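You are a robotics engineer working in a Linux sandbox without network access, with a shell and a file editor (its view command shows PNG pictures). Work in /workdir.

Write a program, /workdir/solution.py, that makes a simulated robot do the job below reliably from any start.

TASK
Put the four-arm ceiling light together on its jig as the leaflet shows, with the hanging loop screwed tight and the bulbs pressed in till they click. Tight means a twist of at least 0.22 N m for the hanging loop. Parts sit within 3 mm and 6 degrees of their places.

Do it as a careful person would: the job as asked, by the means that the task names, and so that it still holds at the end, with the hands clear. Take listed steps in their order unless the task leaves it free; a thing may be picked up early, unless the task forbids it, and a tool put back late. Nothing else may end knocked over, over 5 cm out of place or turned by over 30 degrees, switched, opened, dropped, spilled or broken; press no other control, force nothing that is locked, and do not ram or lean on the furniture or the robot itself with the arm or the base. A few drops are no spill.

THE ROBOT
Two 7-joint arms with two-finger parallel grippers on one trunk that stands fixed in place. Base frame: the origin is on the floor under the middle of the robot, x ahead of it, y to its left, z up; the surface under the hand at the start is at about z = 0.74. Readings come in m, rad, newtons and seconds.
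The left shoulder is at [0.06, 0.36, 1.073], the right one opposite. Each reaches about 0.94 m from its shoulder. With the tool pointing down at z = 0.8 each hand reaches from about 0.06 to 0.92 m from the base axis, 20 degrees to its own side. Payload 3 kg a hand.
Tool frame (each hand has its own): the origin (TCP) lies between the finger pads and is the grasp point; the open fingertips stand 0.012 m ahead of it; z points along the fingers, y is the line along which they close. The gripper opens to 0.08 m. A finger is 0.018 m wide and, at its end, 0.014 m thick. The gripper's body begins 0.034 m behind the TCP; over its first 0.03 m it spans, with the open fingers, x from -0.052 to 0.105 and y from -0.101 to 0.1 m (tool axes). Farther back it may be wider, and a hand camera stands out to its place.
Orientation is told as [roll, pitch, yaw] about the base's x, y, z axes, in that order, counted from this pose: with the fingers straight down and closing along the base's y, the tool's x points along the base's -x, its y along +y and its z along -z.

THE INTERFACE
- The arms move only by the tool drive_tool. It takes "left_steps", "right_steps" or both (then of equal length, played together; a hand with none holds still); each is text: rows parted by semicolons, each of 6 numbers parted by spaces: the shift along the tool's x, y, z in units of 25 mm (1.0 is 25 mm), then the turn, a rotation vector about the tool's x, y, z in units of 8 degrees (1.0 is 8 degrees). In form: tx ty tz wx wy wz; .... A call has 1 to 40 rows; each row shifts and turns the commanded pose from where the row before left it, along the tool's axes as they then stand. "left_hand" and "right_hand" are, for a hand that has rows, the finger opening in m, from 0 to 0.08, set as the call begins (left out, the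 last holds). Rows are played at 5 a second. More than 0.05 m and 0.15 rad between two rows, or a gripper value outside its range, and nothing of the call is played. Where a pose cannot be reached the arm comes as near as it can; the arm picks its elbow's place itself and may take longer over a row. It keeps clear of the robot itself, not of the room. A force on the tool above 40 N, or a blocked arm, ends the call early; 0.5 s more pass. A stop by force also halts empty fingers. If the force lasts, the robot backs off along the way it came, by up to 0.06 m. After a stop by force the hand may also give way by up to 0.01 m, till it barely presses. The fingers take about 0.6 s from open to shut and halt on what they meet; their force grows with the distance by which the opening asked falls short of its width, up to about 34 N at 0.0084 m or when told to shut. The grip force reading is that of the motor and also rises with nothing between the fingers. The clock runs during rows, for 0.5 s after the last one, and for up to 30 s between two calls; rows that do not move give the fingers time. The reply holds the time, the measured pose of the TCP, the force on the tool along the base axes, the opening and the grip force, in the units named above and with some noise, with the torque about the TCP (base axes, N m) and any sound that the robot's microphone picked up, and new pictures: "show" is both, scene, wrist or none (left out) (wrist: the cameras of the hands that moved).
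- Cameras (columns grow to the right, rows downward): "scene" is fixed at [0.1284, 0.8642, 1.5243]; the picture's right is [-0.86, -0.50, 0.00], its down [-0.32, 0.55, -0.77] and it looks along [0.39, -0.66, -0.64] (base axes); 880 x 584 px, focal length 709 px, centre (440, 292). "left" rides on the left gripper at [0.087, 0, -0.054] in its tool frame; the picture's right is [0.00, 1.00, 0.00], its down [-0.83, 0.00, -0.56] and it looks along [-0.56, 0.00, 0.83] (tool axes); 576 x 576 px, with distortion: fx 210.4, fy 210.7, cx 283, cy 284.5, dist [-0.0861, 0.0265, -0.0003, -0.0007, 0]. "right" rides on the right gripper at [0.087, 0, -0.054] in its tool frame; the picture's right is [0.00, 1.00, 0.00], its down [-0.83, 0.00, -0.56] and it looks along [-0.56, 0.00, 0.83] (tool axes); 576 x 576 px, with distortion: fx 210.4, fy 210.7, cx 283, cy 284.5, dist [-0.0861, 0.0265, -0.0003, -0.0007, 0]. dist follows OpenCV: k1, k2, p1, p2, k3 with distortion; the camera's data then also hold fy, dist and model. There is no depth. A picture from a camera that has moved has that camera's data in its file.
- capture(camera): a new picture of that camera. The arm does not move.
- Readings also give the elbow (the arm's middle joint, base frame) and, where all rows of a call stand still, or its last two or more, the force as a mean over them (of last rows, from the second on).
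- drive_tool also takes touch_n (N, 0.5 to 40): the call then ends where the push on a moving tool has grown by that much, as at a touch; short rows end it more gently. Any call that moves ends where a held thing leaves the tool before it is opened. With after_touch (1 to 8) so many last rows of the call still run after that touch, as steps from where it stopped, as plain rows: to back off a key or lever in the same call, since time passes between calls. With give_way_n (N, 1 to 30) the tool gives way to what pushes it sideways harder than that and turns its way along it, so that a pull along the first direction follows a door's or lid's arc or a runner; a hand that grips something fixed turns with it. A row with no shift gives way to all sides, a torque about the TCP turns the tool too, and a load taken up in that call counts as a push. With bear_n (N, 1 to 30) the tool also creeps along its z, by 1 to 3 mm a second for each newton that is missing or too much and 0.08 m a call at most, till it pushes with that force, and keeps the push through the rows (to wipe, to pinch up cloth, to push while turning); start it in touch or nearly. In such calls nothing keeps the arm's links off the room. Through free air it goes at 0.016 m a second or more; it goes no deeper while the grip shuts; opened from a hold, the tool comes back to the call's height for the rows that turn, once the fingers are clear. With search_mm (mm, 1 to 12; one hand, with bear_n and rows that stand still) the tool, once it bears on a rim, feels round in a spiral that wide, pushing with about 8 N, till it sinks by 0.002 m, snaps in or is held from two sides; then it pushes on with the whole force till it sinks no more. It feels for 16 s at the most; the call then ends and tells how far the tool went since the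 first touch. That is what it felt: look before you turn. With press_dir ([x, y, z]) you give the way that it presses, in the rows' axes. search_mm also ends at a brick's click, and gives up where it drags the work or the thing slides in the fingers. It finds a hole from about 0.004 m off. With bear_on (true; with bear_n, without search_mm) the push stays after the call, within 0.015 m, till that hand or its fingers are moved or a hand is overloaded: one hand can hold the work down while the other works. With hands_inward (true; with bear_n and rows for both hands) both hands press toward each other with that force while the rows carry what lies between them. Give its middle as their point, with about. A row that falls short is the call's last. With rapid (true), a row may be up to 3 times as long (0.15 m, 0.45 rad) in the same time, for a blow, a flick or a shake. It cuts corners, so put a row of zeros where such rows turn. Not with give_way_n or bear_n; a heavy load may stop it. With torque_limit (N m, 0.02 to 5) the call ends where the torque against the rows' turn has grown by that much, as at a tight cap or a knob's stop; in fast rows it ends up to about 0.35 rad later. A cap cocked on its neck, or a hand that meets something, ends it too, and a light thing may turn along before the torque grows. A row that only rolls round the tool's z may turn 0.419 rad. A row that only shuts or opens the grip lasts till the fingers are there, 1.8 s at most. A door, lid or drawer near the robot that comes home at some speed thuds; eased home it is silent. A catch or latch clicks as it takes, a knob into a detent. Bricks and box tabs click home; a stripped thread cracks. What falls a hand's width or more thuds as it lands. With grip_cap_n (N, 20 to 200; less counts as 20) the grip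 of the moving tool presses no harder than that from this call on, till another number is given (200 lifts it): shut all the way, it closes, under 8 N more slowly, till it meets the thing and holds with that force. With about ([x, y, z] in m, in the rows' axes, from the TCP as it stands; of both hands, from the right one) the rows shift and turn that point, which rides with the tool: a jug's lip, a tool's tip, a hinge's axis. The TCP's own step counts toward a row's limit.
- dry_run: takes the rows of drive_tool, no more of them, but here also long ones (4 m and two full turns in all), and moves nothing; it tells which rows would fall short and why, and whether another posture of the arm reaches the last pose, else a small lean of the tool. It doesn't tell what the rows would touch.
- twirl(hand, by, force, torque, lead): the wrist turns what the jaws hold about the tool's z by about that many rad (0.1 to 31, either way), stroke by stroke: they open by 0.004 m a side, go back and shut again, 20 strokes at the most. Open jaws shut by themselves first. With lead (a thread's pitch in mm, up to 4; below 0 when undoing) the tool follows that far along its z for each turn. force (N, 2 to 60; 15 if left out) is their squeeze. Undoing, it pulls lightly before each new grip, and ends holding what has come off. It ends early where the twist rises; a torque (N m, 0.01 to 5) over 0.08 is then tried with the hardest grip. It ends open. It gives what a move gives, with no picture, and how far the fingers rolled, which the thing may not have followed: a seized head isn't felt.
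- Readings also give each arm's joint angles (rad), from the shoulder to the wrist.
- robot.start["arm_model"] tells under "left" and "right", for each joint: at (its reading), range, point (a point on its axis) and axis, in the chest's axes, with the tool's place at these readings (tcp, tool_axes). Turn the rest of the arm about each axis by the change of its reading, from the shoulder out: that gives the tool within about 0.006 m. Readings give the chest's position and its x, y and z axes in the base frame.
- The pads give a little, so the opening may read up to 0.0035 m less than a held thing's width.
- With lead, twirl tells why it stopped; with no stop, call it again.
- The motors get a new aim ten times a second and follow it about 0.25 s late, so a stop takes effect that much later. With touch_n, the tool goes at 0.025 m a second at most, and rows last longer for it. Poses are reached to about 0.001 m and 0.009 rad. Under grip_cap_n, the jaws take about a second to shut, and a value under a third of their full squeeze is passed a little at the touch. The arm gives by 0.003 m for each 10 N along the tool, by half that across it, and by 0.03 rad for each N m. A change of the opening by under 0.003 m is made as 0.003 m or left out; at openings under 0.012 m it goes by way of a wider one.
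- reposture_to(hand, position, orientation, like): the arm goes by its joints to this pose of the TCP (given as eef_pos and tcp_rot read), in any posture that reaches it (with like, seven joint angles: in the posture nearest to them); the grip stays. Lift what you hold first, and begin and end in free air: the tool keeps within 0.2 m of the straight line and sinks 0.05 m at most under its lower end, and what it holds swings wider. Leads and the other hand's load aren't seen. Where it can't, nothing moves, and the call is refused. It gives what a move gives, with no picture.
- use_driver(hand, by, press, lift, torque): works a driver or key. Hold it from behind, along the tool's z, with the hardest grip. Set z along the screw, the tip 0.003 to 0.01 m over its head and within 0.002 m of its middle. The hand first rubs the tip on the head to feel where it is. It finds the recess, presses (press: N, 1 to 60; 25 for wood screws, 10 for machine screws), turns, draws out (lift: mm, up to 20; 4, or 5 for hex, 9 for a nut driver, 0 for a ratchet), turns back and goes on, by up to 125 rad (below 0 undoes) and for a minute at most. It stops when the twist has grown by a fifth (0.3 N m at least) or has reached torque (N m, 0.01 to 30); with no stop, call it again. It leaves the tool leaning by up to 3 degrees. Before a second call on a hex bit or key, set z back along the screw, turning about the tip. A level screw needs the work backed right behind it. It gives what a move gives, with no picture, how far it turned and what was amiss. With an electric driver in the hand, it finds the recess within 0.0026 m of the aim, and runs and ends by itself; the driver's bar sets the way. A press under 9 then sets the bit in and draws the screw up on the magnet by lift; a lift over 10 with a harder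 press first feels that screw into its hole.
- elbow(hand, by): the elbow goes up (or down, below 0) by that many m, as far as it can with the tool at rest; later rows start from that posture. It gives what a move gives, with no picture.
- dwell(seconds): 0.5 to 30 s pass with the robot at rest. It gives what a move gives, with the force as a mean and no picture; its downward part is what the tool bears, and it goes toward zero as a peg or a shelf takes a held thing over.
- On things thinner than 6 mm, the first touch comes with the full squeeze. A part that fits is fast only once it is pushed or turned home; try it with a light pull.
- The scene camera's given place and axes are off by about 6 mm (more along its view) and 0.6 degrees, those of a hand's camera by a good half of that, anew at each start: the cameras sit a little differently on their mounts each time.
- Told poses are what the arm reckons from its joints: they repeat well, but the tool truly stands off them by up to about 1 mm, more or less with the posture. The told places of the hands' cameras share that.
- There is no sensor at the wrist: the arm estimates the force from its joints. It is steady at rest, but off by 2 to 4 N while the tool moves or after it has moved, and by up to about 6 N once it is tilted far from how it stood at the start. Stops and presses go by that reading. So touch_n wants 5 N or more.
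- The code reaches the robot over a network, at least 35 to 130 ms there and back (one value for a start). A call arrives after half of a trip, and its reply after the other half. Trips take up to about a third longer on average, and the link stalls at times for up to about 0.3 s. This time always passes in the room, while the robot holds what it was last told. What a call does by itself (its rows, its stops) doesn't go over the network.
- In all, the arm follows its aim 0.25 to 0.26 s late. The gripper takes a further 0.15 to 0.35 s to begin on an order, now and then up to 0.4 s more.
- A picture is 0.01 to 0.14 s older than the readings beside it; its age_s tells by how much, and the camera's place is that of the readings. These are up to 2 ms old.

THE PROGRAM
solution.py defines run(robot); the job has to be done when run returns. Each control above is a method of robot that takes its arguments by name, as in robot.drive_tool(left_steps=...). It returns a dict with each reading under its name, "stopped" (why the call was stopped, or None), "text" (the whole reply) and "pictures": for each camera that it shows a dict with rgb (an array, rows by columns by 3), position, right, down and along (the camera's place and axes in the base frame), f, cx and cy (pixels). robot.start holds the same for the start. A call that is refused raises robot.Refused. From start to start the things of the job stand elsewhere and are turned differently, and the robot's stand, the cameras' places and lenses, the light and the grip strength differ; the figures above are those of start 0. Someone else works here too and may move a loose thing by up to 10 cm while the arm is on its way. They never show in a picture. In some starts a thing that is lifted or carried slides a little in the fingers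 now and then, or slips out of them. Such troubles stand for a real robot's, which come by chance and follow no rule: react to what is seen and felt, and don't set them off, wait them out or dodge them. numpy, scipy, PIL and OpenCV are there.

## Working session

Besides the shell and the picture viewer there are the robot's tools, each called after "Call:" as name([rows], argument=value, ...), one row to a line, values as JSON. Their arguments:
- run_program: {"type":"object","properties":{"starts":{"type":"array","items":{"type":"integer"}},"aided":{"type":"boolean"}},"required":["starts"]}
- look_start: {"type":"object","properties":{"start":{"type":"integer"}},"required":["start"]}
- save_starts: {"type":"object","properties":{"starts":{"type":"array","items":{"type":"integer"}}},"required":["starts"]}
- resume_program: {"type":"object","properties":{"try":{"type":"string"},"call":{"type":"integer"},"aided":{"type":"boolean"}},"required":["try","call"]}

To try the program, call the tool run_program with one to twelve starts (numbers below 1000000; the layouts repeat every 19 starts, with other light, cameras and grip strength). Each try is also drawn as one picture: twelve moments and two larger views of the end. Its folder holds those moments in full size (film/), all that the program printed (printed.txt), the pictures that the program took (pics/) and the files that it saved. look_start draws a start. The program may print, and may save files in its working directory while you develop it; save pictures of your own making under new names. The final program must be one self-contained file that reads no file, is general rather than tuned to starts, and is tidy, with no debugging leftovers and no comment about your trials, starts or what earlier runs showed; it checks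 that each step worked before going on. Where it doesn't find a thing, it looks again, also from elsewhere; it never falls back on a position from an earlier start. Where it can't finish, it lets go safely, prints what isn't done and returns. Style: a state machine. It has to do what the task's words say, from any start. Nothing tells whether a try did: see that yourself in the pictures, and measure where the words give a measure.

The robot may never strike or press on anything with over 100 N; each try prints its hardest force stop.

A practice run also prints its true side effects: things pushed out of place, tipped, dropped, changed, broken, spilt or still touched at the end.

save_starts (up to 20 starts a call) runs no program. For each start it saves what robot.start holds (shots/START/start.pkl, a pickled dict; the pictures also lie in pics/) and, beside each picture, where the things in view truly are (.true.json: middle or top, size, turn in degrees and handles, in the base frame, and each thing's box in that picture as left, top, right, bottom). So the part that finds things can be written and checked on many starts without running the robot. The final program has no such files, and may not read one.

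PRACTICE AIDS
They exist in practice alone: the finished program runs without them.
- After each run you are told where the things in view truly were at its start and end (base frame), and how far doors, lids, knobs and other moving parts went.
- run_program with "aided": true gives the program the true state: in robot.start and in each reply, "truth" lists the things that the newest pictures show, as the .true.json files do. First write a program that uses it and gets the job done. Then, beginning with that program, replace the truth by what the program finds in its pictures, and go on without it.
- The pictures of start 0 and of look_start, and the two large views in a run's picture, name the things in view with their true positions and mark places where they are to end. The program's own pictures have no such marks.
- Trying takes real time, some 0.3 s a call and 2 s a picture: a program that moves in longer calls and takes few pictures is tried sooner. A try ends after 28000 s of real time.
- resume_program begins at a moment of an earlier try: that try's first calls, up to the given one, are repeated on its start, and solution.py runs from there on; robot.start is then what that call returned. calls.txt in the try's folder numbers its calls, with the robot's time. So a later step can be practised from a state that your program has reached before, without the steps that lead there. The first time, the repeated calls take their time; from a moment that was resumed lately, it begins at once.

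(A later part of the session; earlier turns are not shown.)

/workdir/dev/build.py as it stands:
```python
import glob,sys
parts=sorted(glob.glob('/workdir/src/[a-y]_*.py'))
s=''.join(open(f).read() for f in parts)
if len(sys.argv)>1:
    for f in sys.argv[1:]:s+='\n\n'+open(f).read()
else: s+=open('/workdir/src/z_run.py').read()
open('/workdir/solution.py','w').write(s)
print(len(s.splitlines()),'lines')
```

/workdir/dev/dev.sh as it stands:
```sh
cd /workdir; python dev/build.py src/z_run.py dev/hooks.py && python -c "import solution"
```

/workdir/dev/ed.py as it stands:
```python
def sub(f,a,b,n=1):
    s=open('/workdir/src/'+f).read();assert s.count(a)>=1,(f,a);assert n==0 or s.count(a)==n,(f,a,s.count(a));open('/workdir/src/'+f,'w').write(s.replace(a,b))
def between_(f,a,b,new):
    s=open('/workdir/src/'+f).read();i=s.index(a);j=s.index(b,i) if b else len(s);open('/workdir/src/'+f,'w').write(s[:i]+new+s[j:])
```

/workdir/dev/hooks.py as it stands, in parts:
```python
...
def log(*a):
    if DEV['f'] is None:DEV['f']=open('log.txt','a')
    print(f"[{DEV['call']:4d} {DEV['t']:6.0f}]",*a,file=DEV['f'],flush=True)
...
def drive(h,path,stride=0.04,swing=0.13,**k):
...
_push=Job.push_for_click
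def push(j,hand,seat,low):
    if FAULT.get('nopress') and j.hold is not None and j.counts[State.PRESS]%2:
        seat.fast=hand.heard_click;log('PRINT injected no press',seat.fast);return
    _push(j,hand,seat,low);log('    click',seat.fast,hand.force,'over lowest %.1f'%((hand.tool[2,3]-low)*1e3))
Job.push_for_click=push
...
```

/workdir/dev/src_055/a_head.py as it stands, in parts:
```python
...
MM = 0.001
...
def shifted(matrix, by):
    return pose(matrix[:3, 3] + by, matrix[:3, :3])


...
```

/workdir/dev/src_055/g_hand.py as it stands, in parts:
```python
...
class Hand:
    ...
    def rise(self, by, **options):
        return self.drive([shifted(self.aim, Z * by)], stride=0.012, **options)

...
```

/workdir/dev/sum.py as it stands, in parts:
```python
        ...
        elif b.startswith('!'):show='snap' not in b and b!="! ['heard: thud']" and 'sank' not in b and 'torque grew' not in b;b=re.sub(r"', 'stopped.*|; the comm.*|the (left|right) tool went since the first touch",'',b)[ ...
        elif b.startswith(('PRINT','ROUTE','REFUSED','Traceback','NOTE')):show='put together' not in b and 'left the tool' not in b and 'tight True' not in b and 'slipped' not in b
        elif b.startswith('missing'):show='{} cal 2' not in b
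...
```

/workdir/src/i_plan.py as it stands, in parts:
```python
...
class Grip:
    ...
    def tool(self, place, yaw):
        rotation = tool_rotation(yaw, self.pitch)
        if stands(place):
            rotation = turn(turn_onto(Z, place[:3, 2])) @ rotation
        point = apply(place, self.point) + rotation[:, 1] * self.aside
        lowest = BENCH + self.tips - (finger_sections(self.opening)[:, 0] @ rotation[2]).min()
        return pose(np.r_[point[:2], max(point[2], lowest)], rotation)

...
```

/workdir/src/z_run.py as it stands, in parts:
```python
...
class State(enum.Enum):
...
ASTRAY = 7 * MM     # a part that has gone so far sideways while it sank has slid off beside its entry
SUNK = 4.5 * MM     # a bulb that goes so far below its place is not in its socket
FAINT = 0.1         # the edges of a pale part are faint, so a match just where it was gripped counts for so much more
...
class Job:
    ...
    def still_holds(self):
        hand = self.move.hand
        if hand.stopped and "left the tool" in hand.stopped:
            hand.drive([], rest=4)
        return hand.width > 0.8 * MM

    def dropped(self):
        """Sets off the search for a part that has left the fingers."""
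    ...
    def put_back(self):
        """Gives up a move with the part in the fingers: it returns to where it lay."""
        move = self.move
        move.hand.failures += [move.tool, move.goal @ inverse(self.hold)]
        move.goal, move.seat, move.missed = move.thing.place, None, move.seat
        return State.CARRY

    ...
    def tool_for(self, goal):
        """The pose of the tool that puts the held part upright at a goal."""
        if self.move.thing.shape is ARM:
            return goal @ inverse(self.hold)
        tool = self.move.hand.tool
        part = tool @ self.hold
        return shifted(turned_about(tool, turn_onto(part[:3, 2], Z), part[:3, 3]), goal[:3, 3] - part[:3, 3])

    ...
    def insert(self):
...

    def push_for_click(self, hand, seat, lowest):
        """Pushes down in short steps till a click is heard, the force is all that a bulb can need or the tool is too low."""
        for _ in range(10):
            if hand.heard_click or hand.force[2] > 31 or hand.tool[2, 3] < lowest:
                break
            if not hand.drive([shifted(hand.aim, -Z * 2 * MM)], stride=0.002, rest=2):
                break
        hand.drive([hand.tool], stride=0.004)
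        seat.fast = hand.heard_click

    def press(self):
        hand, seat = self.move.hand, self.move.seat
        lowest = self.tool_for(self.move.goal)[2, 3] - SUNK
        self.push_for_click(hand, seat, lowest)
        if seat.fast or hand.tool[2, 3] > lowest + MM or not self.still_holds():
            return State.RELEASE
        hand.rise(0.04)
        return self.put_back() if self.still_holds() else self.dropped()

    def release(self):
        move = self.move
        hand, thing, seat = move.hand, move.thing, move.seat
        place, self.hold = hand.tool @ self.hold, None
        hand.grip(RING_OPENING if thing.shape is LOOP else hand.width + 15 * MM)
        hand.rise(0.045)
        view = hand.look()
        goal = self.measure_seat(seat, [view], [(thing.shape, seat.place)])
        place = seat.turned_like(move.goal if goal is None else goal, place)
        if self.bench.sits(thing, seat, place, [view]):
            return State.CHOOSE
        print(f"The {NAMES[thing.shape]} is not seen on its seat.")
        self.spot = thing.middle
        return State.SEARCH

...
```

View /workdir/dev/a.png

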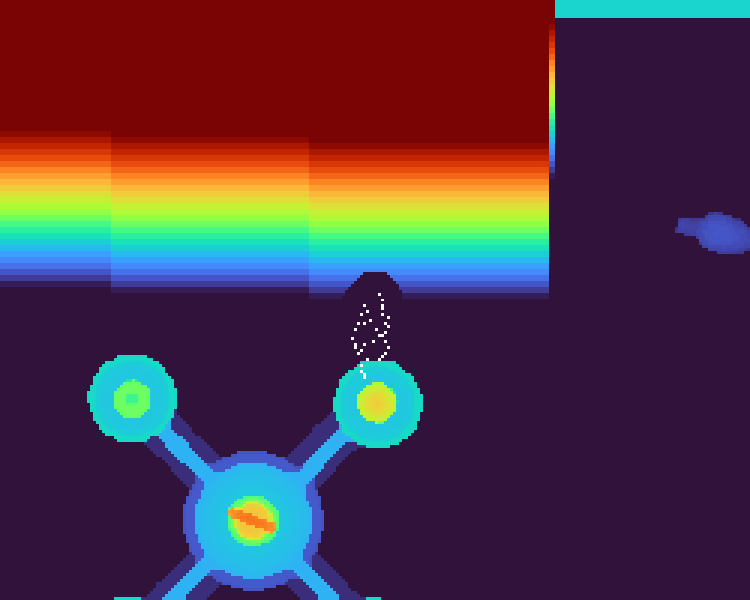

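```bash
cd /workdir; python - <<'E'
import sys;sys.path.insert(0,'dev')
from ed import sub,between_
between_('z_run.py','    def push_for_click(','    def release(','''    def push_for_click(self, hand, seat, lowest):
        """Pushes down in short steps till a click is heard or the force is all that a bulb can need.

        Tells whether the tool was borne above the lowest height."""
        for _ in range(10):
            if hand.heard_click or hand.force[2] > 31 or hand.tool[2, 3] < lowest:
                break
            if not hand.drive([shifted(hand.aim, -Z * 2 * MM)], stride=0.002, rest=2):
                break
        borne = hand.tool[2, 3] >= lowest
        hand.drive([hand.tool], stride=0.004)
        seat.fast = hand.heard_click
        return borne

    def press(self):
        hand, seat = self.move.hand, self.move.seat
        if self.push_for_click(hand, seat, self.tool_for(self.move.goal)[2, 3] - SUNK) or seat.fast or not self.still_holds():
            return State.RELEASE
        hand.rise(0.04)
        return self.put_back() if self.still_holds() else self.dropped()

''')
sub('z_run.py','SUNK = 4.5 * MM     #','SUNK = 4 * MM       #')
sub('../dev/hooks.py','''_push(j,hand,seat,low);log('    click',seat.fast,hand.force,'over lowest %.1f'%((hand.tool[2,3]-low)*1e3))''','''r=_push(j,hand,seat,low);log('    click' if r else '  NOTE sunk',seat.fast,hand.force,'over lowest %.1f'%((hand.tool[2,3]-low)*1e3));return r''')
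sub('../dev/hooks.py',"seat.fast=hand.heard_click;log('PRINT injected no press',seat.fast);return","seat.fast=hand.heard_click;log('PRINT injected no press',seat.fast);return True")
E
sed -i "s/elif b.startswith(('PRINT','ROUTE','REFUSED','Traceback','NOTE')):show=/elif b.startswith(('PRINT','ROUTE','REFUSED','Traceback','NOTE')):show=not('askew' in b and st!='INSPECT') and /" dev/sum.py
echo "{'offs':(6.5,10),'offp':{'BULB':.35}}" > dev/faults.txt; sh dev/dev.sh; diff -r src dev/src_055 | grep '^<'
```

```text
2916 lines
<     BULB: (grips(29, 24.8, fitting=(45,)) + grips(29, 24.8, 0.6, (35,), (35,))
<            + mirrored(28, 31, 1.5, skew=25) + propped(27, 24.8)
< ASKEW = 1.8 * MM    # how far off its place a part may be seen before its arm is trued up
< ASTRAY = 7 * MM     # a part that has gone so far sideways while it sank has slid off beside its entry
< SUNK = 4 * MM       # a bulb that goes so far below its place is not in its socket
< FAINT = 0.1         # the edges of a pale part are faint, so a match just where it was gripped counts for so much more
<         self.shortfalls = {}    # for each bulb, what to add to its shift because earlier ones fell short
<             hold, support = measure(shape, start, [view], ways, [(JIG, self.bench.jig.place)], carried=True)
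<             fits.append((hold, support + FAINT * (off == 1 and shape in (DISH, TUBE, BULB))))
<             if support > SHOWN and shape is not ARM:    # much of an arm looks right even when it has swung
<             tool = lined_up = self.line_up()
<             entered = gap < LET_GO[shape] and apart(hand.tool[:3, 3], lined_up[:3, 3]) < ASTRAY
<             if entered and (shape is not ARM or self.hangs_level()):
<     def push_for_click(self, hand, seat, lowest):
<         """Pushes down in short steps till a click is heard or the force is all that a bulb can need.
< 
<         Tells whether the tool was borne above the lowest height."""
<             if hand.heard_click or hand.force[2] > 31 or hand.tool[2, 3] < lowest:
<         borne = hand.tool[2, 3] >= lowest
<         return borne
<         hand, seat = self.move.hand, self.move.seat
<         if self.push_for_click(hand, seat, self.tool_for(self.move.goal)[2, 3] - SUNK) or seat.fast or not self.still_holds():
<             return State.RELEASE
<         hand.rise(0.04)
<         return self.put_back() if self.still_holds() else self.dropped()
<             self.push_for_click(hand, seat, tool[2, 3] - 2 * SUNK)
<         self.shortfalls[bulb] = self.shortfalls[bulb] + 0.7 * shift if bulb in self.shortfalls else np.zeros(3)
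<         shift = shift + self.shortfalls[bulb]
```

Call:
run_program(starts=[175,176,177,183,184,185,186,187,188,189,190,191], aided=true)

```text
start 175: the program ran to its end; ended at 1791 s after 584 calls; force stops 1, the hardest at 40 N; side effects: none; picture: runs/057_start175/film.png
truly, at the start (base frame, m): light arm middle [0.45, 0.267, 0.777], turned 76.0 degrees; glass dish middle [0.65, 0.012, 0.747], turned 80.0 degrees; candle tube middle [0.548, -0.079, 0.76], turned 21.0 degrees; light arm middle [0.828, 0.45, 0.777], turned -157.0 degrees; glass dish middle [0.571, -0.189, 0.747], turned -97.0 degrees; candle tube middle [0.867, -0.208, 0.76], turned -95.0 degrees; light arm middle [0.597, 0.394, 0.777], turned -172.0 degrees; glass dish middle [0.482, 0.086, 0.747], turned 58.0 degrees; candle tube middle [0.718, -0.025, 0.76], turned 168.0 degrees; light arm middle [0.589, 0.514, 0.777], turned 105.0 degrees; glass dish middle [0.675, -0.092, 0.747], turned 74.0 degrees; candle tube middle [0.817, -0.378, 0.76], turned 77.0 degrees; brass column middle [0.402, 0.486, 0.783], turned 96.0 degrees; candle bulb middle [0.485, -0.08, 0.752], turned 158.0 degrees; candle bulb middle [0.478, -0.213, 0.752], turned -81.0 degrees; candle bulb middle [0.427, -0.138, 0.752], turned 67.0 degrees
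truly, at the end (base frame, m): light arm middle [0.6, 0.18, 0.812], turned 135.0 degrees; glass dish middle [0.731, 0.211, 0.811], turned -159.0 degrees; candle tube middle [0.568, 0.049, 0.829], turned 80.0 degrees; light arm middle [0.6, 0.08, 0.812], turned -136.0 degrees; glass dish middle [0.732, 0.048, 0.811], turned -83.0 degrees; candle tube middle [0.732, 0.048, 0.829], turned -153.0 degrees; light arm middle [0.701, 0.08, 0.812], turned -45.0 degrees; glass dish middle [0.57, 0.212, 0.811], turned -92.0 degrees; candle tube middle [0.731, 0.211, 0.829], turned 156.0 degrees; light arm middle [0.7, 0.181, 0.812], turned 45.0 degrees; glass dish middle [0.568, 0.049, 0.811], turned 58.0 degrees; candle tube middle [0.57, 0.211, 0.829], turned 123.0 degrees; brass column middle [0.65, 0.129, 0.841], turned 20.0 degrees; candle bulb middle [0.569, 0.049, 0.868], turned -76.0 degrees; candle bulb middle [0.569, 0.211, 0.868], turned 45.0 degrees; candle bulb middle [0.732, 0.049, 0.868], turned -137.0 degrees
The arm slipped out of the fingers.
The light is put together.

start 176: the program ran to its end; ended at 1965 s after 632 calls; force stops 0; side effects: none; picture: runs/057_start176/film.png
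truly, at the start (base frame, m): light arm middle [0.428, 0.058, 0.777], turned 73.0 degrees; glass dish middle [0.536, -0.15, 0.747], turned -113.0 degrees; candle tube middle [0.474, -0.237, 0.76], turned -47.0 degrees; light arm middle [0.642, 0.022, 0.777], turned -113.0 degrees; glass dish middle [0.591, -0.461, 0.747], turned -49.0 degrees; candle tube middle [0.528, 0.059, 0.76], turned 52.0 degrees; light arm middle [0.693, 0.336, 0.777], turned -95.0 degrees; glass dish middle [0.86, -0.437, 0.747], turned 14.0 degrees; candle tube middle [0.681, -0.24, 0.76], turned -46.0 degrees; light arm middle [0.686, 0.151, 0.777], turned -59.0 degrees; glass dish middle [0.456, -0.431, 0.747], turned -39.0 degrees; candle tube middle [0.585, -0.258, 0.76], turned -116.0 degrees; brass column middle [0.873, 0.252, 0.783], turned 38.0 degrees; candle bulb middle [0.829, -0.525, 0.752], turned -109.0 degrees; candle bulb middle [0.787, -0.425, 0.752], turned 170.0 degrees; candle bulb middle [0.69, -0.349, 0.752], turned -78.0 degrees
truly, at the end (base frame, m): light arm middle [0.7, -0.069, 0.812], turned 46.0 degrees; glass dish middle [0.569, -0.202, 0.811], turned -68.0 degrees; candle tube middle [0.569, -0.201, 0.829], turned -105.0 degrees; light arm middle [0.7, -0.169, 0.812], turned -45.0 degrees; glass dish middle [0.569, -0.037, 0.811], turned 41.0 degrees; candle tube middle [0.731, -0.038, 0.829], turned 83.0 degrees; light arm middle [0.6, -0.17, 0.812], turned -135.0 degrees; glass dish middle [0.73, -0.037, 0.811], turned -29.0 degrees; candle tube middle [0.569, -0.038, 0.829], turned 44.0 degrees; light arm middle [0.6, -0.07, 0.812], turned 135.0 degrees; glass dish middle [0.732, -0.201, 0.811], turned -38.0 degrees; candle tube middle [0.732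, -0.2, 0.829], turned -161.0 degrees; brass column middle [0.65, -0.12, 0.841], turned 38.0 degrees; candle bulb middle [0.569, -0.038, 0.868], turned 45.0 degrees; candle bulb middle [0.731, -0.2, 0.868], turned -135.0 degrees; candle bulb middle [0.569, -0.201, 0.868], turned -75.0 degrees
The light is put together.

start 177: the program ran to its end; ended at 1720 s after 570 calls; force stops 0; side effects: none; picture: runs/057_start177/film.png
truly, at the start (base frame, m): light arm middle [0.534, 0.514, 0.777], turned -33.0 degrees; glass dish middle [0.587, -0.252, 0.747], turned -112.0 degrees; candle tube middle [0.562, -0.126, 0.76], turned -157.0 degrees; light arm middle [0.46, 0.17, 0.777], turned 79.0 degrees; glass dish middle [0.353, -0.093, 0.747], turned -128.0 degrees; candle tube middle [0.843, -0.136, 0.76], turned 46.0 degrees; light arm middle [0.662, 0.358, 0.777], turned 167.0 degrees; glass dish middle [0.686, -0.067, 0.747], turned 99.0 degrees; candle tube middle [0.706, -0.293, 0.76], turned 115.0 degrees; light arm middle [0.539, 0.622, 0.777], turned -27.0 degrees; glass dish middle [0.925, -0.224, 0.747], turned -165.0 degrees; candle tube middle [0.509, -0.194, 0.76], turned 125.0 degrees; brass column middle [0.748, 0.562, 0.783], turned -47.0 degrees; candle bulb middle [0.652, 0.085, 0.752], turned 24.0 degrees; candle bulb middle [0.616, -0.026, 0.752], turned 3.0 degrees; candle bulb middle [0.386, 0.106, 0.752], turned 105.0 degrees
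truly, at the end (base frame, m): light arm middle [0.701, 0.23, 0.812], turned 44.0 degrees; glass dish middle [0.733, 0.261, 0.811], turned 83.0 degrees; candle tube middle [0.569, 0.1, 0.829], turned 128.0 degrees; light arm middle [0.6, 0.23, 0.812], turned 135.0 degrees; glass dish middle [0.569, 0.099, 0.811], turned -143.0 degrees; candle tube middle [0.569, 0.261, 0.829], turned 1.0 degrees; light arm middle [0.7, 0.13, 0.812], turned -45.0 degrees; glass dish middle [0.732, 0.099, 0.811], turned -80.0 degrees; candle tube middle [0.733, 0.261, 0.829], turned 161.0 degrees; light arm middle [0.6, 0.13, 0.812], turned -135.0 degrees; glass dish middle [0.569, 0.261, 0.811], turned -180.0 degrees; candle tube middle [0.732, 0.1, 0.829], turned -145.0 degrees; brass column middle [0.65, 0.18, 0.841], turned -78.0 degrees; candle bulb middle [0.731, 0.099, 0.868], turned -124.0 degrees; candle bulb middle [0.569, 0.1, 0.868], turned -75.0 degrees; candle bulb middle [0.569, 0.261, 0.868], turned 45.0 degrees
The light is put together.

start 183: the program ran to its end; ended at 1610 s after 530 calls; force stops 0; side effects: none; picture: runs/057_start183/film.png
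truly, at the start (base frame, m): light arm middle [0.543, 0.134, 0.777], turned -101.0 degrees; glass dish middle [0.741, 0.005, 0.747], turned 75.0 degrees; candle tube middle [0.538, -0.079, 0.76], turned 67.0 degrees; light arm middle [0.468, -0.006, 0.777], turned 65.0 degrees; glass dish middle [0.462, -0.159, 0.747], turned 68.0 degrees; candle tube middle [0.599, -0.233, 0.76], turned 130.0 degrees; light arm middle [0.714, 0.277, 0.777], turned 52.0 degrees; glass dish middle [0.713, -0.151, 0.747], turned 7.0 degrees; candle tube middle [0.645, -0.332, 0.76], turned -95.0 degrees; light arm middle [0.602, 0.331, 0.777], turned 133.0 degrees; glass dish middle [0.844, -0.467, 0.747], turned 123.0 degrees; candle tube middle [0.584, -0.309, 0.76], turned 88.0 degrees; brass column middle [0.738, 0.44, 0.783], turned -35.0 degrees; candle bulb middle [0.515, -0.247, 0.752], turned -58.0 degrees; candle bulb middle [0.504, -0.364, 0.752], turned -45.0 degrees; candle bulb middle [0.842, -0.332, 0.752], turned -27.0 degrees
truly, at the end (base frame, m): light arm middle [0.6, -0.07, 0.813], turned -135.0 degrees; glass dish middle [0.733, -0.1, 0.811], turned 90.0 degrees; candle tube middle [0.733, 0.061, 0.829], turned 68.0 degrees; light arm middle [0.6, 0.031, 0.812], turned 135.0 degrees; glass dish middle [0.57, 0.063, 0.811], turned 98.0 degrees; candle tube middle [0.569, -0.101, 0.829], turned 69.0 degrees; light arm middle [0.701, -0.07, 0.812], turned -44.0 degrees; glass dish middle [0.733, 0.062, 0.811], turned 128.0 degrees; candle tube middle [0.57, 0.062, 0.829], turned -51.0 degrees; light arm middle [0.701, 0.03, 0.812], turned 45.0 degrees; glass dish middle [0.569, -0.1, 0.811], turned -72.0 degrees; candle tube middle [0.733, -0.1, 0.829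], turned 134.0 degrees; brass column middle [0.65, -0.019, 0.841], turned -65.0 degrees; candle bulb middle [0.732, -0.1, 0.868], turned -120.0 degrees; candle bulb middle [0.732, 0.061, 0.868], turned 116.0 degrees; candle bulb middle [0.569, 0.062, 0.868], turned 45.0 degrees
The light is put together.

start 184: the program ran to its end; ended at 2112 s after 679 calls; force stops 0; side effects: none; picture: runs/057_start184/film.png
truly, at the start (base frame, m): light arm middle [0.613, 0.445, 0.777], turned -122.0 degrees; glass dish middle [0.475, -0.264, 0.747], turned 80.0 degrees; candle tube middle [0.528, -0.33, 0.76], turned 6.0 degrees; light arm middle [0.493, 0.126, 0.777], turned 171.0 degrees; glass dish middle [0.51, -0.031, 0.747], turned -16.0 degrees; candle tube middle [0.791, 0.118, 0.76], turned 78.0 degrees; light arm middle [0.734, 0.207, 0.777], turned -71.0 degrees; glass dish middle [0.934, -0.245, 0.747], turned -52.0 degrees; candle tube middle [0.917, -0.351, 0.76], turned -73.0 degrees; light arm middle [0.734, 0.52, 0.777], turned -64.0 degrees; glass dish middle [0.705, -0.203, 0.747], turned -112.0 degrees; candle tube middle [0.574, -0.141, 0.76], turned 127.0 degrees; brass column middle [0.918, 0.379, 0.783], turned -41.0 degrees; candle bulb middle [0.693, -0.055, 0.752], turned 11.0 degrees; candle bulb middle [0.789, -0.075, 0.752], turned 59.0 degrees; candle bulb middle [0.654, -0.127, 0.752], turned 64.0 degrees
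truly, at the end (base frame, m): light arm middle [0.65, 0.13, 0.812], turned 135.0 degrees; glass dish middle [0.781, 0.162, 0.811], turned 96.0 degrees; candle tube middle [0.62, 0.161, 0.829], turned 172.0 degrees; light arm middle [0.751, 0.031, 0.812], turned -44.0 degrees; glass dish middle [0.618, 0.0, 0.811], turned -2.0 degrees; candle tube middle [0.781, 0.162, 0.829], turned 49.0 degrees; light arm middle [0.75, 0.131, 0.812], turned 46.0 degrees; glass dish middle [0.782, 0.001, 0.811], turned -65.0 degrees; candle tube middle [0.782, 0.001, 0.829], turned -42.0 degrees; light arm middle [0.65, 0.031, 0.812], turned -136.0 degrees; glass dish middle [0.62, 0.162, 0.811], turned -7.0 degrees; candle tube middle [0.618, 0.0, 0.829], turned 23.0 degrees; brass column middle [0.7, 0.08, 0.841], turned -117.0 degrees; candle bulb middle [0.782, 0.001, 0.868], turned -122.0 degrees; candle bulb middle [0.619, 0.162, 0.868], turned 75.0 degrees; candle bulb middle [0.618, 0.0, 0.868], turned -90.0 degrees
The light is put together.

start 185: the program ran to its end; ended at 2071 s after 660 calls; force stops 0; side effects: none; picture: runs/057_start185/film.png
truly, at the start (base frame, m): light arm middle [0.713, 0.201, 0.777], turned -160.0 degrees; glass dish middle [0.518, -0.173, 0.747], turned -158.0 degrees; candle tube middle [0.525, -0.044, 0.76], turned 58.0 degrees; light arm middle [0.492, 0.097, 0.777], turned 31.0 degrees; glass dish middle [0.358, -0.226, 0.747], turned -93.0 degrees; candle tube middle [0.765, -0.016, 0.76], turned 176.0 degrees; light arm middle [0.669, 0.279, 0.777], turned 165.0 degrees; glass dish middle [0.857, -0.29, 0.747], turned -179.0 degrees; candle tube middle [0.734, -0.498, 0.76], turned 77.0 degrees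; light arm middle [0.461, 0.32, 0.777], turned -120.0 degrees; glass dish middle [0.707, -0.212, 0.747], turned -73.0 degrees; candle tube middle [0.593, 0.042, 0.76], turned 74.0 degrees; brass column middle [0.609, 0.366, 0.783], turned -86.0 degrees; candle bulb middle [0.736, -0.133, 0.752], turned 49.0 degrees; candle bulb middle [0.723, -0.418, 0.752], turned -113.0 degrees; candle bulb middle [0.521, -0.317, 0.752], turned -167.0 degrees
truly, at the end (base frame, m): light arm middle [0.7, 0.08, 0.812], turned 45.0 degrees; glass dish middle [0.731, 0.111, 0.811], turned -83.0 degrees; candle tube middle [0.732, -0.051, 0.829], turned -16.0 degrees; light arm middle [0.7, -0.02, 0.812], turned -45.0 degrees; glass dish middle [0.569, -0.05, 0.811], turned -62.0 degrees; candle tube middle [0.731, 0.111, 0.829], turned -169.0 degrees; light arm middle [0.6, -0.019, 0.812], turned -135.0 degrees; glass dish middle [0.57, 0.112, 0.811], turned 91.0 degrees; candle tube middle [0.569, 0.112, 0.829], turned 138.0 degrees; light arm middle [0.6, 0.08, 0.812], turned 135.0 degrees; glass dish middle [0.732, -0.051, 0.811], turned 123.0 degrees; candle tube middle [0.568, -0.05, 0.829], turned 150.0 degrees; brass column middle [0.649, 0.03, 0.841], turned -179.0 degrees; candle bulb middle [0.569, 0.112, 0.868], turned 45.0 degrees; candle bulb middle [0.731, 0.111, 0.868], turned 105.0 degrees; candle bulb middle [0.568, -0.05, 0.868], turned -75.0 degrees
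The hanging loop slipped out of the fingers.
The light is put together.

start 186: the program ran to its end; ended at 1836 s after 609 calls; force stops 0; side effects: none; picture: runs/057_start186/film.png
truly, at the start (base frame, m): light arm middle [0.663, 0.366, 0.777], turned -23.0 degrees; glass dish middle [0.598, 0.115, 0.747], turned -149.0 degrees; candle tube middle [0.644, -0.004, 0.76], turned -65.0 degrees; light arm middle [0.492, 0.397, 0.777], turned 58.0 degrees; glass dish middle [0.736, -0.143, 0.747], turned -79.0 degrees; candle tube middle [0.49, 0.058, 0.76], turned 32.0 degrees; light arm middle [0.525, 0.574, 0.777], turned -3.0 degrees; glass dish middle [0.798, 0.099, 0.747], turned -176.0 degrees; candle tube middle [0.852, -0.177, 0.76], turned 108.0 degrees; light arm middle [0.79, 0.338, 0.777], turned -61.0 degrees; glass dish middle [0.542, -0.067, 0.747], turned -177.0 degrees; candle tube middle [0.566, -0.242, 0.76], turned -178.0 degrees; brass column middle [0.767, 0.544, 0.783], turned 89.0 degrees; candle bulb middle [0.772, 0.007, 0.752], turned -163.0 degrees; candle bulb middle [0.874, -0.362, 0.752], turned 113.0 degrees; candle bulb middle [0.496, -0.163, 0.752], turned -135.0 degrees
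truly, at the end (base frame, m): light arm middle [0.75, 0.08, 0.812], turned -45.0 degrees; glass dish middle [0.62, 0.048, 0.811], turned 106.0 degrees; candle tube middle [0.619, 0.212, 0.829], turned -170.0 degrees; light arm middle [0.65, 0.18, 0.812], turned 135.0 degrees; glass dish middle [0.62, 0.212, 0.811], turned -154.0 degrees; candle tube middle [0.62, 0.049, 0.829], turned -12.0 degrees; light arm middle [0.75, 0.18, 0.812], turned 45.0 degrees; glass dish middle [0.782, 0.049, 0.811], turned -30.0 degrees; candle tube middle [0.781, 0.049, 0.829], turned 79.0 degrees; light arm middle [0.65, 0.08, 0.812], turned -135.0 degrees; glass dish middle [0.782, 0.211, 0.811], turned 152.0 degrees; candle tube middle [0.781, 0.211, 0.829], turned -44.0 degrees; brass column middle [0.7, 0.13, 0.841], turned 59.0 degrees; candle bulb middle [0.781, 0.049, 0.868], turned -120.0 degrees; candle bulb middle [0.782, 0.21, 0.868], turned 59.0 degrees; candle bulb middle [0.619, 0.049, 0.868], turned -75.0 degrees
The light is put together.

start 187: the program ran to its end; ended at 1842 s after 604 calls; force stops 0; side effects: none; picture: runs/057_start187/film.png
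truly, at the start (base frame, m): light arm middle [0.63, 0.423, 0.777], turned -11.0 degrees; glass dish middle [0.595, -0.261, 0.747], turned -116.0 degrees; candle tube middle [0.558, -0.118, 0.76], turned -156.0 degrees; light arm middle [0.526, 0.346, 0.777], turned -7.0 degrees; glass dish middle [0.589, -0.369, 0.747], turned -58.0 degrees; candle tube middle [0.577, 0.048, 0.76], turned -82.0 degrees; light arm middle [0.805, 0.332, 0.777], turned -175.0 degrees; glass dish middle [0.74, -0.082, 0.747], turned -53.0 degrees; candle tube middle [0.933, -0.314, 0.76], turned -167.0 degrees; light arm middle [0.756, 0.195, 0.777], turned 107.0 degrees; glass dish middle [0.802, -0.2, 0.747], turned -85.0 degrees; candle tube middle [0.481, -0.334, 0.76], turned -144.0 degrees; brass column middle [0.353, 0.186, 0.783], turned -82.0 degrees; candle bulb middle [0.694, -0.394, 0.752], turned -99.0 degrees; candle bulb middle [0.638, -0.146, 0.752], turned -69.0 degrees; candle bulb middle [0.548, -0.059, 0.752], turned -101.0 degrees
truly, at the end (base frame, m): light arm middle [0.7, 0.13, 0.812], turned 45.0 degrees; glass dish middle [0.57, -0.001, 0.811], turned 141.0 degrees; candle tube middle [0.731, -0.001, 0.829], turned 70.0 degrees; light arm middle [0.6, 0.03, 0.812], turned -135.0 degrees; glass dish middle [0.731, -0.001, 0.811], turned 17.0 degrees; candle tube middle [0.568, 0.16, 0.829], turned 72.0 degrees; light arm middle [0.7, 0.03, 0.812], turned -45.0 degrees; glass dish middle [0.568, 0.16, 0.811], turned 135.0 degrees; candle tube middle [0.73, 0.16, 0.829], turned 162.0 degrees; light arm middle [0.6, 0.13, 0.812], turned 135.0 degrees; glass dish middle [0.731, 0.162, 0.811], turned 170.0 degrees; candle tube middle [0.569, -0.002,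 0.829], turned 142.0 degrees; brass column middle [0.649, 0.08, 0.841], turned -129.0 degrees; candle bulb middle [0.731, -0.001, 0.868], turned -120.0 degrees; candle bulb middle [0.731, 0.161, 0.868], turned 90.0 degrees; candle bulb middle [0.569, 0.161, 0.868], turned 44.0 degrees
The light is put together.

start 188: the program ran to its end; ended at 2039 s after 669 calls; force stops 0; side effects: none; picture: runs/057_start188/film.png
truly, at the start (base frame, m): light arm middle [0.877, 0.443, 0.777], turned 174.0 degrees; glass dish middle [0.552, 0.037, 0.747], turned 57.0 degrees; candle tube middle [0.498, 0.306, 0.76], turned -173.0 degrees; light arm middle [0.636, 0.266, 0.777], turned -68.0 degrees; glass dish middle [0.938, -0.278, 0.747], turned -35.0 degrees; candle tube middle [0.474, -0.001, 0.76], turned 121.0 degrees; light arm middle [0.75, 0.408, 0.777], turned 121.0 degrees; glass dish middle [0.663, -0.122, 0.747], turned 109.0 degrees; candle tube middle [0.69, 0.023, 0.76], turned -106.0 degrees; light arm middle [0.574, 0.501, 0.777], turned -169.0 degrees; glass dish middle [0.569, -0.355, 0.747], turned -170.0 degrees; candle tube middle [0.671, -0.044, 0.76], turned 66.0 degrees; brass column middle [0.861, 0.539, 0.783], turned -142.0 degrees; candle bulb middle [0.468, -0.161, 0.752], turned -9.0 degrees; candle bulb middle [0.666, -0.316, 0.752], turned 8.0 degrees; candle bulb middle [0.858, -0.194, 0.752], turned -55.0 degrees
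truly, at the end (base frame, m): light arm middle [0.751, 0.08, 0.812], turned -45.0 degrees; glass dish middle [0.782, 0.21, 0.811], turned -95.0 degrees; candle tube middle [0.62, 0.212, 0.829], turned 82.0 degrees; light arm middle [0.65, 0.18, 0.812], turned 134.0 degrees; glass dish middle [0.782, 0.049, 0.811], turned 41.0 degrees; candle tube middle [0.781, 0.049, 0.829], turned -119.0 degrees; light arm middle [0.751, 0.18, 0.812], turned 44.0 degrees; glass dish middle [0.618, 0.049, 0.811], turned 65.0 degrees; candle tube middle [0.782, 0.21, 0.829], turned -93.0 degrees; light arm middle [0.65, 0.08, 0.812], turned -135.0 degrees; glass dish middle [0.62, 0.213, 0.811], turned -80.0 degrees; candle tube middle [0.619, 0.049, 0.829], turned -8.0 degrees; brass column middle [0.7, 0.131, 0.841], turned -98.0 degrees; candle bulb middle [0.619, 0.049, 0.868], turned -75.0 degrees; candle bulb middle [0.782, 0.049, 0.868], turned -136.0 degrees; candle bulb middle [0.782, 0.21, 0.868], turned 104.0 degrees
The light is put together.

start 189: the program ran to its end; ended at 1883 s after 610 calls; force stops 0; side effects: none; picture: runs/057_start189/film.png
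truly, at the start (base frame, m): light arm middle [0.452, 0.146, 0.777], turned 102.0 degrees; glass dish middle [0.706, -0.122, 0.747], turned -158.0 degrees; candle tube middle [0.649, -0.353, 0.76], turned -115.0 degrees; light arm middle [0.578, 0.076, 0.777], turned -82.0 degrees; glass dish middle [0.935, -0.25, 0.747], turned -120.0 degrees; candle tube middle [0.489, 0.016, 0.76], turned 23.0 degrees; light arm middle [0.734, 0.168, 0.777], turned 4.0 degrees; glass dish middle [0.516, -0.062, 0.747], turned -137.0 degrees; candle tube middle [0.626, -0.119, 0.76], turned 101.0 degrees; light arm middle [0.584, 0.239, 0.777], turned 51.0 degrees; glass dish middle [0.44, -0.23, 0.747], turned -134.0 degrees; candle tube middle [0.622, -0.285, 0.76], turned -45.0 degrees; brass column middle [0.853, 0.402, 0.783], turned -48.0 degrees; candle bulb middle [0.726, -0.415, 0.752], turned 99.0 degrees; candle bulb middle [0.803, -0.18, 0.752], turned 35.0 degrees; candle bulb middle [0.754, -0.278, 0.752], turned 1.0 degrees
truly, at the end (base frame, m): light arm middle [0.75, -0.02, 0.812], turned -45.0 degrees; glass dish middle [0.78, -0.051, 0.811], turned 21.0 degrees; candle tube middle [0.781, 0.111, 0.829], turned 139.0 degrees; light arm middle [0.75, 0.08, 0.812], turned 45.0 degrees; glass dish middle [0.782, 0.112, 0.811], turned -149.0 degrees; candle tube middle [0.619, -0.05, 0.829], turned -66.0 degrees; light arm middle [0.65, -0.019, 0.812], turned -135.0 degrees; glass dish middle [0.619, 0.111, 0.811], turned 75.0 degrees; candle tube middle [0.781, -0.052, 0.829], turned -19.0 degrees; light arm middle [0.65, 0.081, 0.812], turned 135.0 degrees; glass dish middle [0.619, -0.05, 0.811], turned 137.0 degrees; candle tube middle [0.619, 0.112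, 0.829], turned -135.0 degrees; brass column middle [0.7, 0.03, 0.841], turned -109.0 degrees; candle bulb middle [0.781, 0.112, 0.868], turned 104.0 degrees; candle bulb middle [0.619, 0.112, 0.868], turned 61.0 degrees; candle bulb middle [0.78, -0.051, 0.868], turned -136.0 degrees
The hanging loop slipped out of the fingers.
The candle tube slipped out of the fingers.
The light is put together.

start 190: the program ran to its end; ended at 1672 s after 556 calls; force stops 0; side effects: none; picture: runs/057_start190/film.png
truly, at the start (base frame, m): light arm middle [0.47, 0.332, 0.777], turned -15.0 degrees; glass dish middle [0.458, -0.032, 0.747], turned 61.0 degrees; candle tube middle [0.472, 0.18, 0.76], turned -149.0 degrees; light arm middle [0.613, 0.561, 0.777], turned -141.0 degrees; glass dish middle [0.56, -0.206, 0.747], turned -89.0 degrees; candle tube middle [0.575, -0.275, 0.76], turned -53.0 degrees; light arm middle [0.789, 0.341, 0.777], turned -109.0 degrees; glass dish middle [0.615, -0.04, 0.747], turned 99.0 degrees; candle tube middle [0.565, 0.112, 0.76], turned 23.0 degrees; light arm middle [0.586, 0.22, 0.777], turned 39.0 degrees; glass dish middle [0.773, -0.092, 0.747], turned -81.0 degrees; candle tube middle [0.553, -0.374, 0.76], turned 140.0 degrees; brass column middle [0.695, 0.382, 0.783], turned 11.0 degrees; candle bulb middle [0.731, -0.009, 0.752], turned 118.0 degrees; candle bulb middle [0.718, -0.186, 0.752], turned 100.0 degrees; candle bulb middle [0.883, -0.138, 0.752], turned -10.0 degrees
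truly, at the end (base frame, m): light arm middle [0.75, 0.08, 0.812], turned -45.0 degrees; glass dish middle [0.619, 0.05, 0.811], turned 32.0 degrees; candle tube middle [0.782, 0.21, 0.829], turned 137.0 degrees; light arm middle [0.65, 0.18, 0.812], turned 136.0 degrees; glass dish middle [0.782, 0.21, 0.811], turned -45.0 degrees; candle tube middle [0.618, 0.049, 0.829], turned -144.0 degrees; light arm middle [0.65, 0.081, 0.812], turned -136.0 degrees; glass dish middle [0.782, 0.05, 0.811], turned 60.0 degrees; candle tube middle [0.618, 0.211, 0.829], turned 9.0 degrees; light arm middle [0.751, 0.18, 0.812], turned 45.0 degrees; glass dish middle [0.618, 0.212, 0.811], turned -36.0 degrees; candle tube middle [0.781, 0.05, 0.829], turned -145.0 degrees; brass column middle [0.7, 0.13, 0.841], turned -9.0 degrees; candle bulb middle [0.618, 0.211, 0.868], turned 45.0 degrees; candle bulb middle [0.781, 0.05, 0.868], turned -38.0 degrees; candle bulb middle [0.782, 0.211, 0.868], turned 90.0 degrees
The light is put together.

start 191: the program ran to its end; ended at 1916 s after 609 calls; force stops 0; side effects: none; picture: runs/057_start191/film.png
truly, at the start (base frame, m): light arm middle [0.659, 0.405, 0.777], turned -71.0 degrees; glass dish middle [0.874, -0.301, 0.747], turned 152.0 degrees; candle tube middle [0.525, -0.041, 0.76], turned -148.0 degrees; light arm middle [0.493, 0.126, 0.777], turned 60.0 degrees; glass dish middle [0.61, 0.012, 0.747], turned -150.0 degrees; candle tube middle [0.634, -0.076, 0.76], turned 45.0 degrees; light arm middle [0.808, 0.076, 0.777], turned 87.0 degrees; glass dish middle [0.694, -0.075, 0.747], turned -88.0 degrees; candle tube middle [0.821, -0.461, 0.76], turned 125.0 degrees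; light arm middle [0.63, 0.134, 0.777], turned 137.0 degrees; glass dish middle [0.48, -0.314, 0.747], turned -100.0 degrees; candle tube middle [0.525, -0.158, 0.76], turned -66.0 degrees; brass column middle [0.892, 0.287, 0.783], turned 174.0 degrees; candle bulb middle [0.567, -0.421, 0.752], turned -166.0 degrees; candle bulb middle [0.664, -0.179, 0.752], turned 72.0 degrees; candle bulb middle [0.569, -0.233, 0.752], turned -58.0 degrees
truly, at the end (base frame, m): light arm middle [0.75, -0.02, 0.812], turned -45.0 degrees; glass dish middle [0.618, -0.05, 0.811], turned -118.0 degrees; candle tube middle [0.781, -0.051, 0.829], turned -118.0 degrees; light arm middle [0.65, -0.02, 0.812], turned -135.0 degrees; glass dish middle [0.62, 0.111, 0.811], turned -128.0 degrees; candle tube middle [0.78, 0.11, 0.829], turned 45.0 degrees; light arm middle [0.75, 0.08, 0.812], turned 45.0 degrees; glass dish middle [0.781, -0.052, 0.811], turned 160.0 degrees; candle tube middle [0.619, 0.112, 0.829], turned 48.0 degrees; light arm middle [0.65, 0.08, 0.812], turned 135.0 degrees; glass dish middle [0.782, 0.11, 0.811], turned 60.0 degrees; candle tube middle [0.618, -0.05, 0.829], turned 176.0 degrees; brass column middle [0.7, 0.029, 0.841], turned 81.0 degrees; candle bulb middle [0.619, -0.051, 0.868], turned -78.0 degrees; candle bulb middle [0.781, -0.051, 0.868], turned -122.0 degrees; candle bulb middle [0.619, 0.111, 0.868], turned 45.0 degrees
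The light is put together.
```

```bash
cd /workdir; echo "{}" > dev/faults.txt; python dev/build.py; python dev/lint.py; cp -r src dev/src_058; wc solution.py; grep -n "open(" solution.py | head; grep -n "truth" solution.py | head
```

```text
2712 lines
dup []
unused ['run']
unused attr set()
local edges {'eye'}
local trouble {'terrain', 'tool'}
local trouble {'thing'}
[]
max line 129
  2712  17418 138099 solution.py
```

```bash
cd /workdir; ls runs/057_start175; grep -n -i "force" runs/057_start175/log.txt | cut -c1-220 | head -20
```

```text
calls.txt
ck
film
film.png
log.txt
looks.pkl
moves.txt
pics
printed.txt
solution.py
66:[  64    280]    ! ['stopped in row 7 (left hand): the force on the tool passed its limit at 40 N (the readings are from after the stop); the commanded pose is now the mea']
```

```bash
cd /workdir; sed -n 52,76p runs/057_start175/log.txt | cut -c1-260; echo ----; sed -n 58,68p runs/057_start175/calls.txt | cut -c1-300
```

```text
[  55    233]     settle [-0.4 -0.  -0.5] [-0.3  0.1  0. ]
[  55    233]     support DISH [481.5  85.9 747.1] 0.56 ERR [-0.5 -0.1  0. ] tilt 0.0/0
[  55    233]     support DISH [673.9 -92.7 747.1] 0.74 ERR [-1.1 -0.7  0. ] tilt 0.0/0
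[  55    233]     support BULB [484.2 -79.3 752.2] 0.62 ERR [-1.  -0.5  0.3] tilt 94.3/94
[  55    233]     support TUBE [547.5 -79.6 760.6] 0.69 ERR [-0.5 -0.6  0.5] tilt 0.0/0
[  55    233]     support TUBE [717.3 -24.9 760.6] 0.74 ERR [-0.7  0.1  0.5] tilt 0.0/0
[  55    233] NOTE found DISH [581.  -42.2 747.1] 0.64 ERR [-1.  -0.2  0. ] tilt 0.0/0
[  55    233]   missing {} cal 2 cpu 1.5
[  55    233] CHOOSE
[  55    233]   MOVE left LOOP [616.6 216.6 747.8] cost 9.7 DRAG z [0.0, 0.0, -1.0] by [-30.  52.] cpu 6.1
[  55    233] APPROACH
[  62    276]     settle [-0.4 -0.  -0.4] [0.2 0.1 0.3]
[  62    276]     support LOOP [616.8 216.2 747.2] 0.61 
[  62    276] DRAG
[  64    280]    ! ['stopped in row 7 (left hand): the force on the tool passed its limit at 40 N (the readings are from after the stop); the commanded pose is now the mea']
[  64    280]     lower gap 11.0 xy [ 1.1 -0.4] F [ 0.  -0.5  2.2] stop
[  67    288] SEARCH
[  69    295]     settle [ 0.2 -0.1  0.2] [ 0.  0. -0.]
[  71    301]     settle [-0.4  0.  -0.5] [-0.1 -0.2 -0.2]
[  73    307]     settle [0.4 0.  0. ] [-0.1 -0.3 -0.1]
[  73    307]     support ARM [449.8 267.5 777.5] 0.7 ERR [-0.1  0.5  0.5] tilt 0.0/0 dyaw 0.0
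[  73    307]     support DISH [481.8  86.  747.1] 0.58 ERR [-0.2  0.   0. ] tilt 0.0/0
[  73    307] NOTE found LOOP [587.7 278.6 747.7] 0.65 
[  73    307]   missing {} cal 2 cpu 2.0
[  73    307] CHOOSE
----
58 258.4 s drive_tool
59 260.5 s reposture_to
60 269.9 s drive_tool
61 275.2 s drive_tool
62 276.2 s drive_tool
63 277.9 s drive_tool
64 279.6 s drive_tool
65 280.8 s drive_tool
66 286.4 s drive_tool
67 287.9 s drive_tool
68 293.7 s drive_tool
```

```bash
cd /workdir; sed -n 1,140p solution.py
```

```text
"""Puts the four-arm ceiling light together on its jig.

Order of the leaflet: arms, column, hanging loop, dishes, candle tubes, bulbs.

The hand cameras are calibrated on the grain of the bench.  Parts are found by
their colour and then measured by fitting their outlines to the pictures, on
the bench and again in the fingers.  Every grasp and move is checked against
what was seen.  A state machine at the end of this file runs the job.

Lengths are in metres, except in the drawings of the parts (millimetres).
A pose is a 4 x 4 matrix in the base frame.
"""
import collections
import enum
import functools
import itertools
import math

import cv2
import numpy as np
from scipy import ndimage
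from scipy.optimize import least_squares
from scipy.spatial import ConvexHull, cKDTree
from scipy.spatial.transform import Rotation

MM = 0.001
DEG = math.pi / 180
BENCH = 0.74
X, Y, Z = np.eye(3)
SIDES = ("left", "right")


# ---------------------------------------------------------------- geometry

def unit(v):
    return v / np.maximum(np.linalg.norm(v, axis=-1, keepdims=True), 1e-12)


def turn(vector):
    """Rotation matrix of a rotation vector."""
    return cv2.Rodrigues(np.asarray(vector, float))[0]


def turn_vector(rotation):
    return Rotation.from_matrix(rotation).as_rotvec()


def pose(position=(0, 0, 0), rotation=np.eye(3)):
    matrix = np.eye(4)
    matrix[:3, :3] = rotation
    matrix[:3, 3] = position
    return matrix


def inverse(matrix):
    back = matrix[:3, :3].T
    return pose(-back @ matrix[:3, 3], back)


def apply(matrix, points):
    return points @ matrix[:3, :3].T + matrix[:3, 3]


def shifted(matrix, by):
    return pose(matrix[:3, 3] + by, matrix[:3, :3])


def turned_about(matrix, vector, pivot):
    rotation = turn(vector)
    return pose(pivot + rotation @ (matrix[:3, 3] - pivot), rotation @ matrix[:3, :3])


def angle_between(a, b):
    return math.atan2(np.linalg.norm(np.cross(a, b)), np.dot(a, b))


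def turn_onto(a, b):
    """The shortest rotation vector that takes direction a to direction b."""
    return unit(np.cross(a, b)) * angle_between(a, b)


def wrap(angle):
    return (angle + math.pi) % (2 * math.pi) - math.pi


def heading(v):
    return math.atan2(v[1], v[0])


def level(angle):
    return np.array([math.cos(angle), math.sin(angle), 0.0])


def tool_rotation(yaw=0.0, pitch=0.0, roll=0.0):
    return turn(Z * yaw) @ turn(Y * pitch) @ turn(X * roll) @ np.diag([-1.0, 1.0, -1.0])


def yaw_of(tool):
    return heading(tool[:3, 1]) - math.pi / 2


def apart(a, b):
    """The distance between two points, seen from above."""
    return np.linalg.norm(a[:2] - b[:2])


# ------------------------------------------------------------------ solids

class Lathe:
    """A solid turned about z.  Its section is a list of (radius, height),
    counter-clockwise; a third entry marks a corner that shows as a line."""

    CELL = 0.2 * MM

    def __init__(self, colour, *section):
        self.colour = colour
        self.section = np.array([p[:2] for p in section]) * MM
        self.lines = self.section[[len(p) > 2 for p in section]]
        self.corner = np.array([0.0, self.section[:, 1].min() - 10 * MM])
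        self.size = np.ceil((self.section.max(0) + 10 * MM - self.corner) / self.CELL).astype(int)
        grid = np.stack(np.meshgrid(*map(np.arange, self.size), indexing="ij"), -1)
        grid = (grid + 0.5) * self.CELL + self.corner
        near = np.full(self.size, np.inf)
        inside = np.zeros(self.size, bool)
        for a, b in self.segments():
            along = np.clip((grid - a) @ (b - a) / np.dot(b - a, b - a), 0, 1)
            near = np.minimum(near, np.linalg.norm(grid - a - along[..., None] * (b - a), axis=-1))
            if a[1] != b[1]:
                crossing = a[0] + (grid[..., 1] - a[1]) * (b[0] - a[0]) / (b[1] - a[1])
                inside ^= ((a[1] > grid[..., 1]) != (b[1] > grid[..., 1])) & (grid[..., 0] < crossing)
        self.table = np.where(inside, -near, near)

    def segments(self):
        pairs = zip(self.section, np.roll(self.section, -1, 0))
        return [(a, b) for a, b in pairs if a[0] > 0 or b[0] > 0]

    def distance(self, p):
        r = np.hypot(p[..., 0], p[..., 1]) / self.CELL
        z = (p[..., 2] - self.corner[1]) / self.CELL
        i, j = np.minimum(r, self.size[0] - 1), np.clip(z, 0, self.size[1] - 1)
```

```bash
cd /workdir; grep -n "def drag\|def lower\|def descend\|def play\|def move\|def go" solution.py; awk '/def drag\(/,/def [a-z_]+\(self.*\):$/' solution.py | head -5; sed -n '/    def drag(self/,/^    def [a-ce-z]/p' solution.py | head -90
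```

```text
560:def moved(matrix, twist):
1118:    def lower(self, tool, touch=7):
1399:def lowered(hand, path, terrain, near):
2322:    def drag(self):
    def drag(self):
    def drag(self):
        move = self.move
        hand = move.hand
        hand.drive([shifted(move.tool, Z * 0.012)], stride=0.012)
        if hand.lower(shifted(move.tool, -Z * 0.013), touch=5) > MM:
            hand.drive([shifted(hand.aim, -Z * 1.8 * MM)], rest=2)
            hand.drive([shifted(hand.aim, (move.goal - move.thing.place)[:3, 3] * [1, 1, 0])], stride=0.0025, touch_n=15)
        hand.rise(0.05)
        return self.shoved()

    def grasp(self):
```

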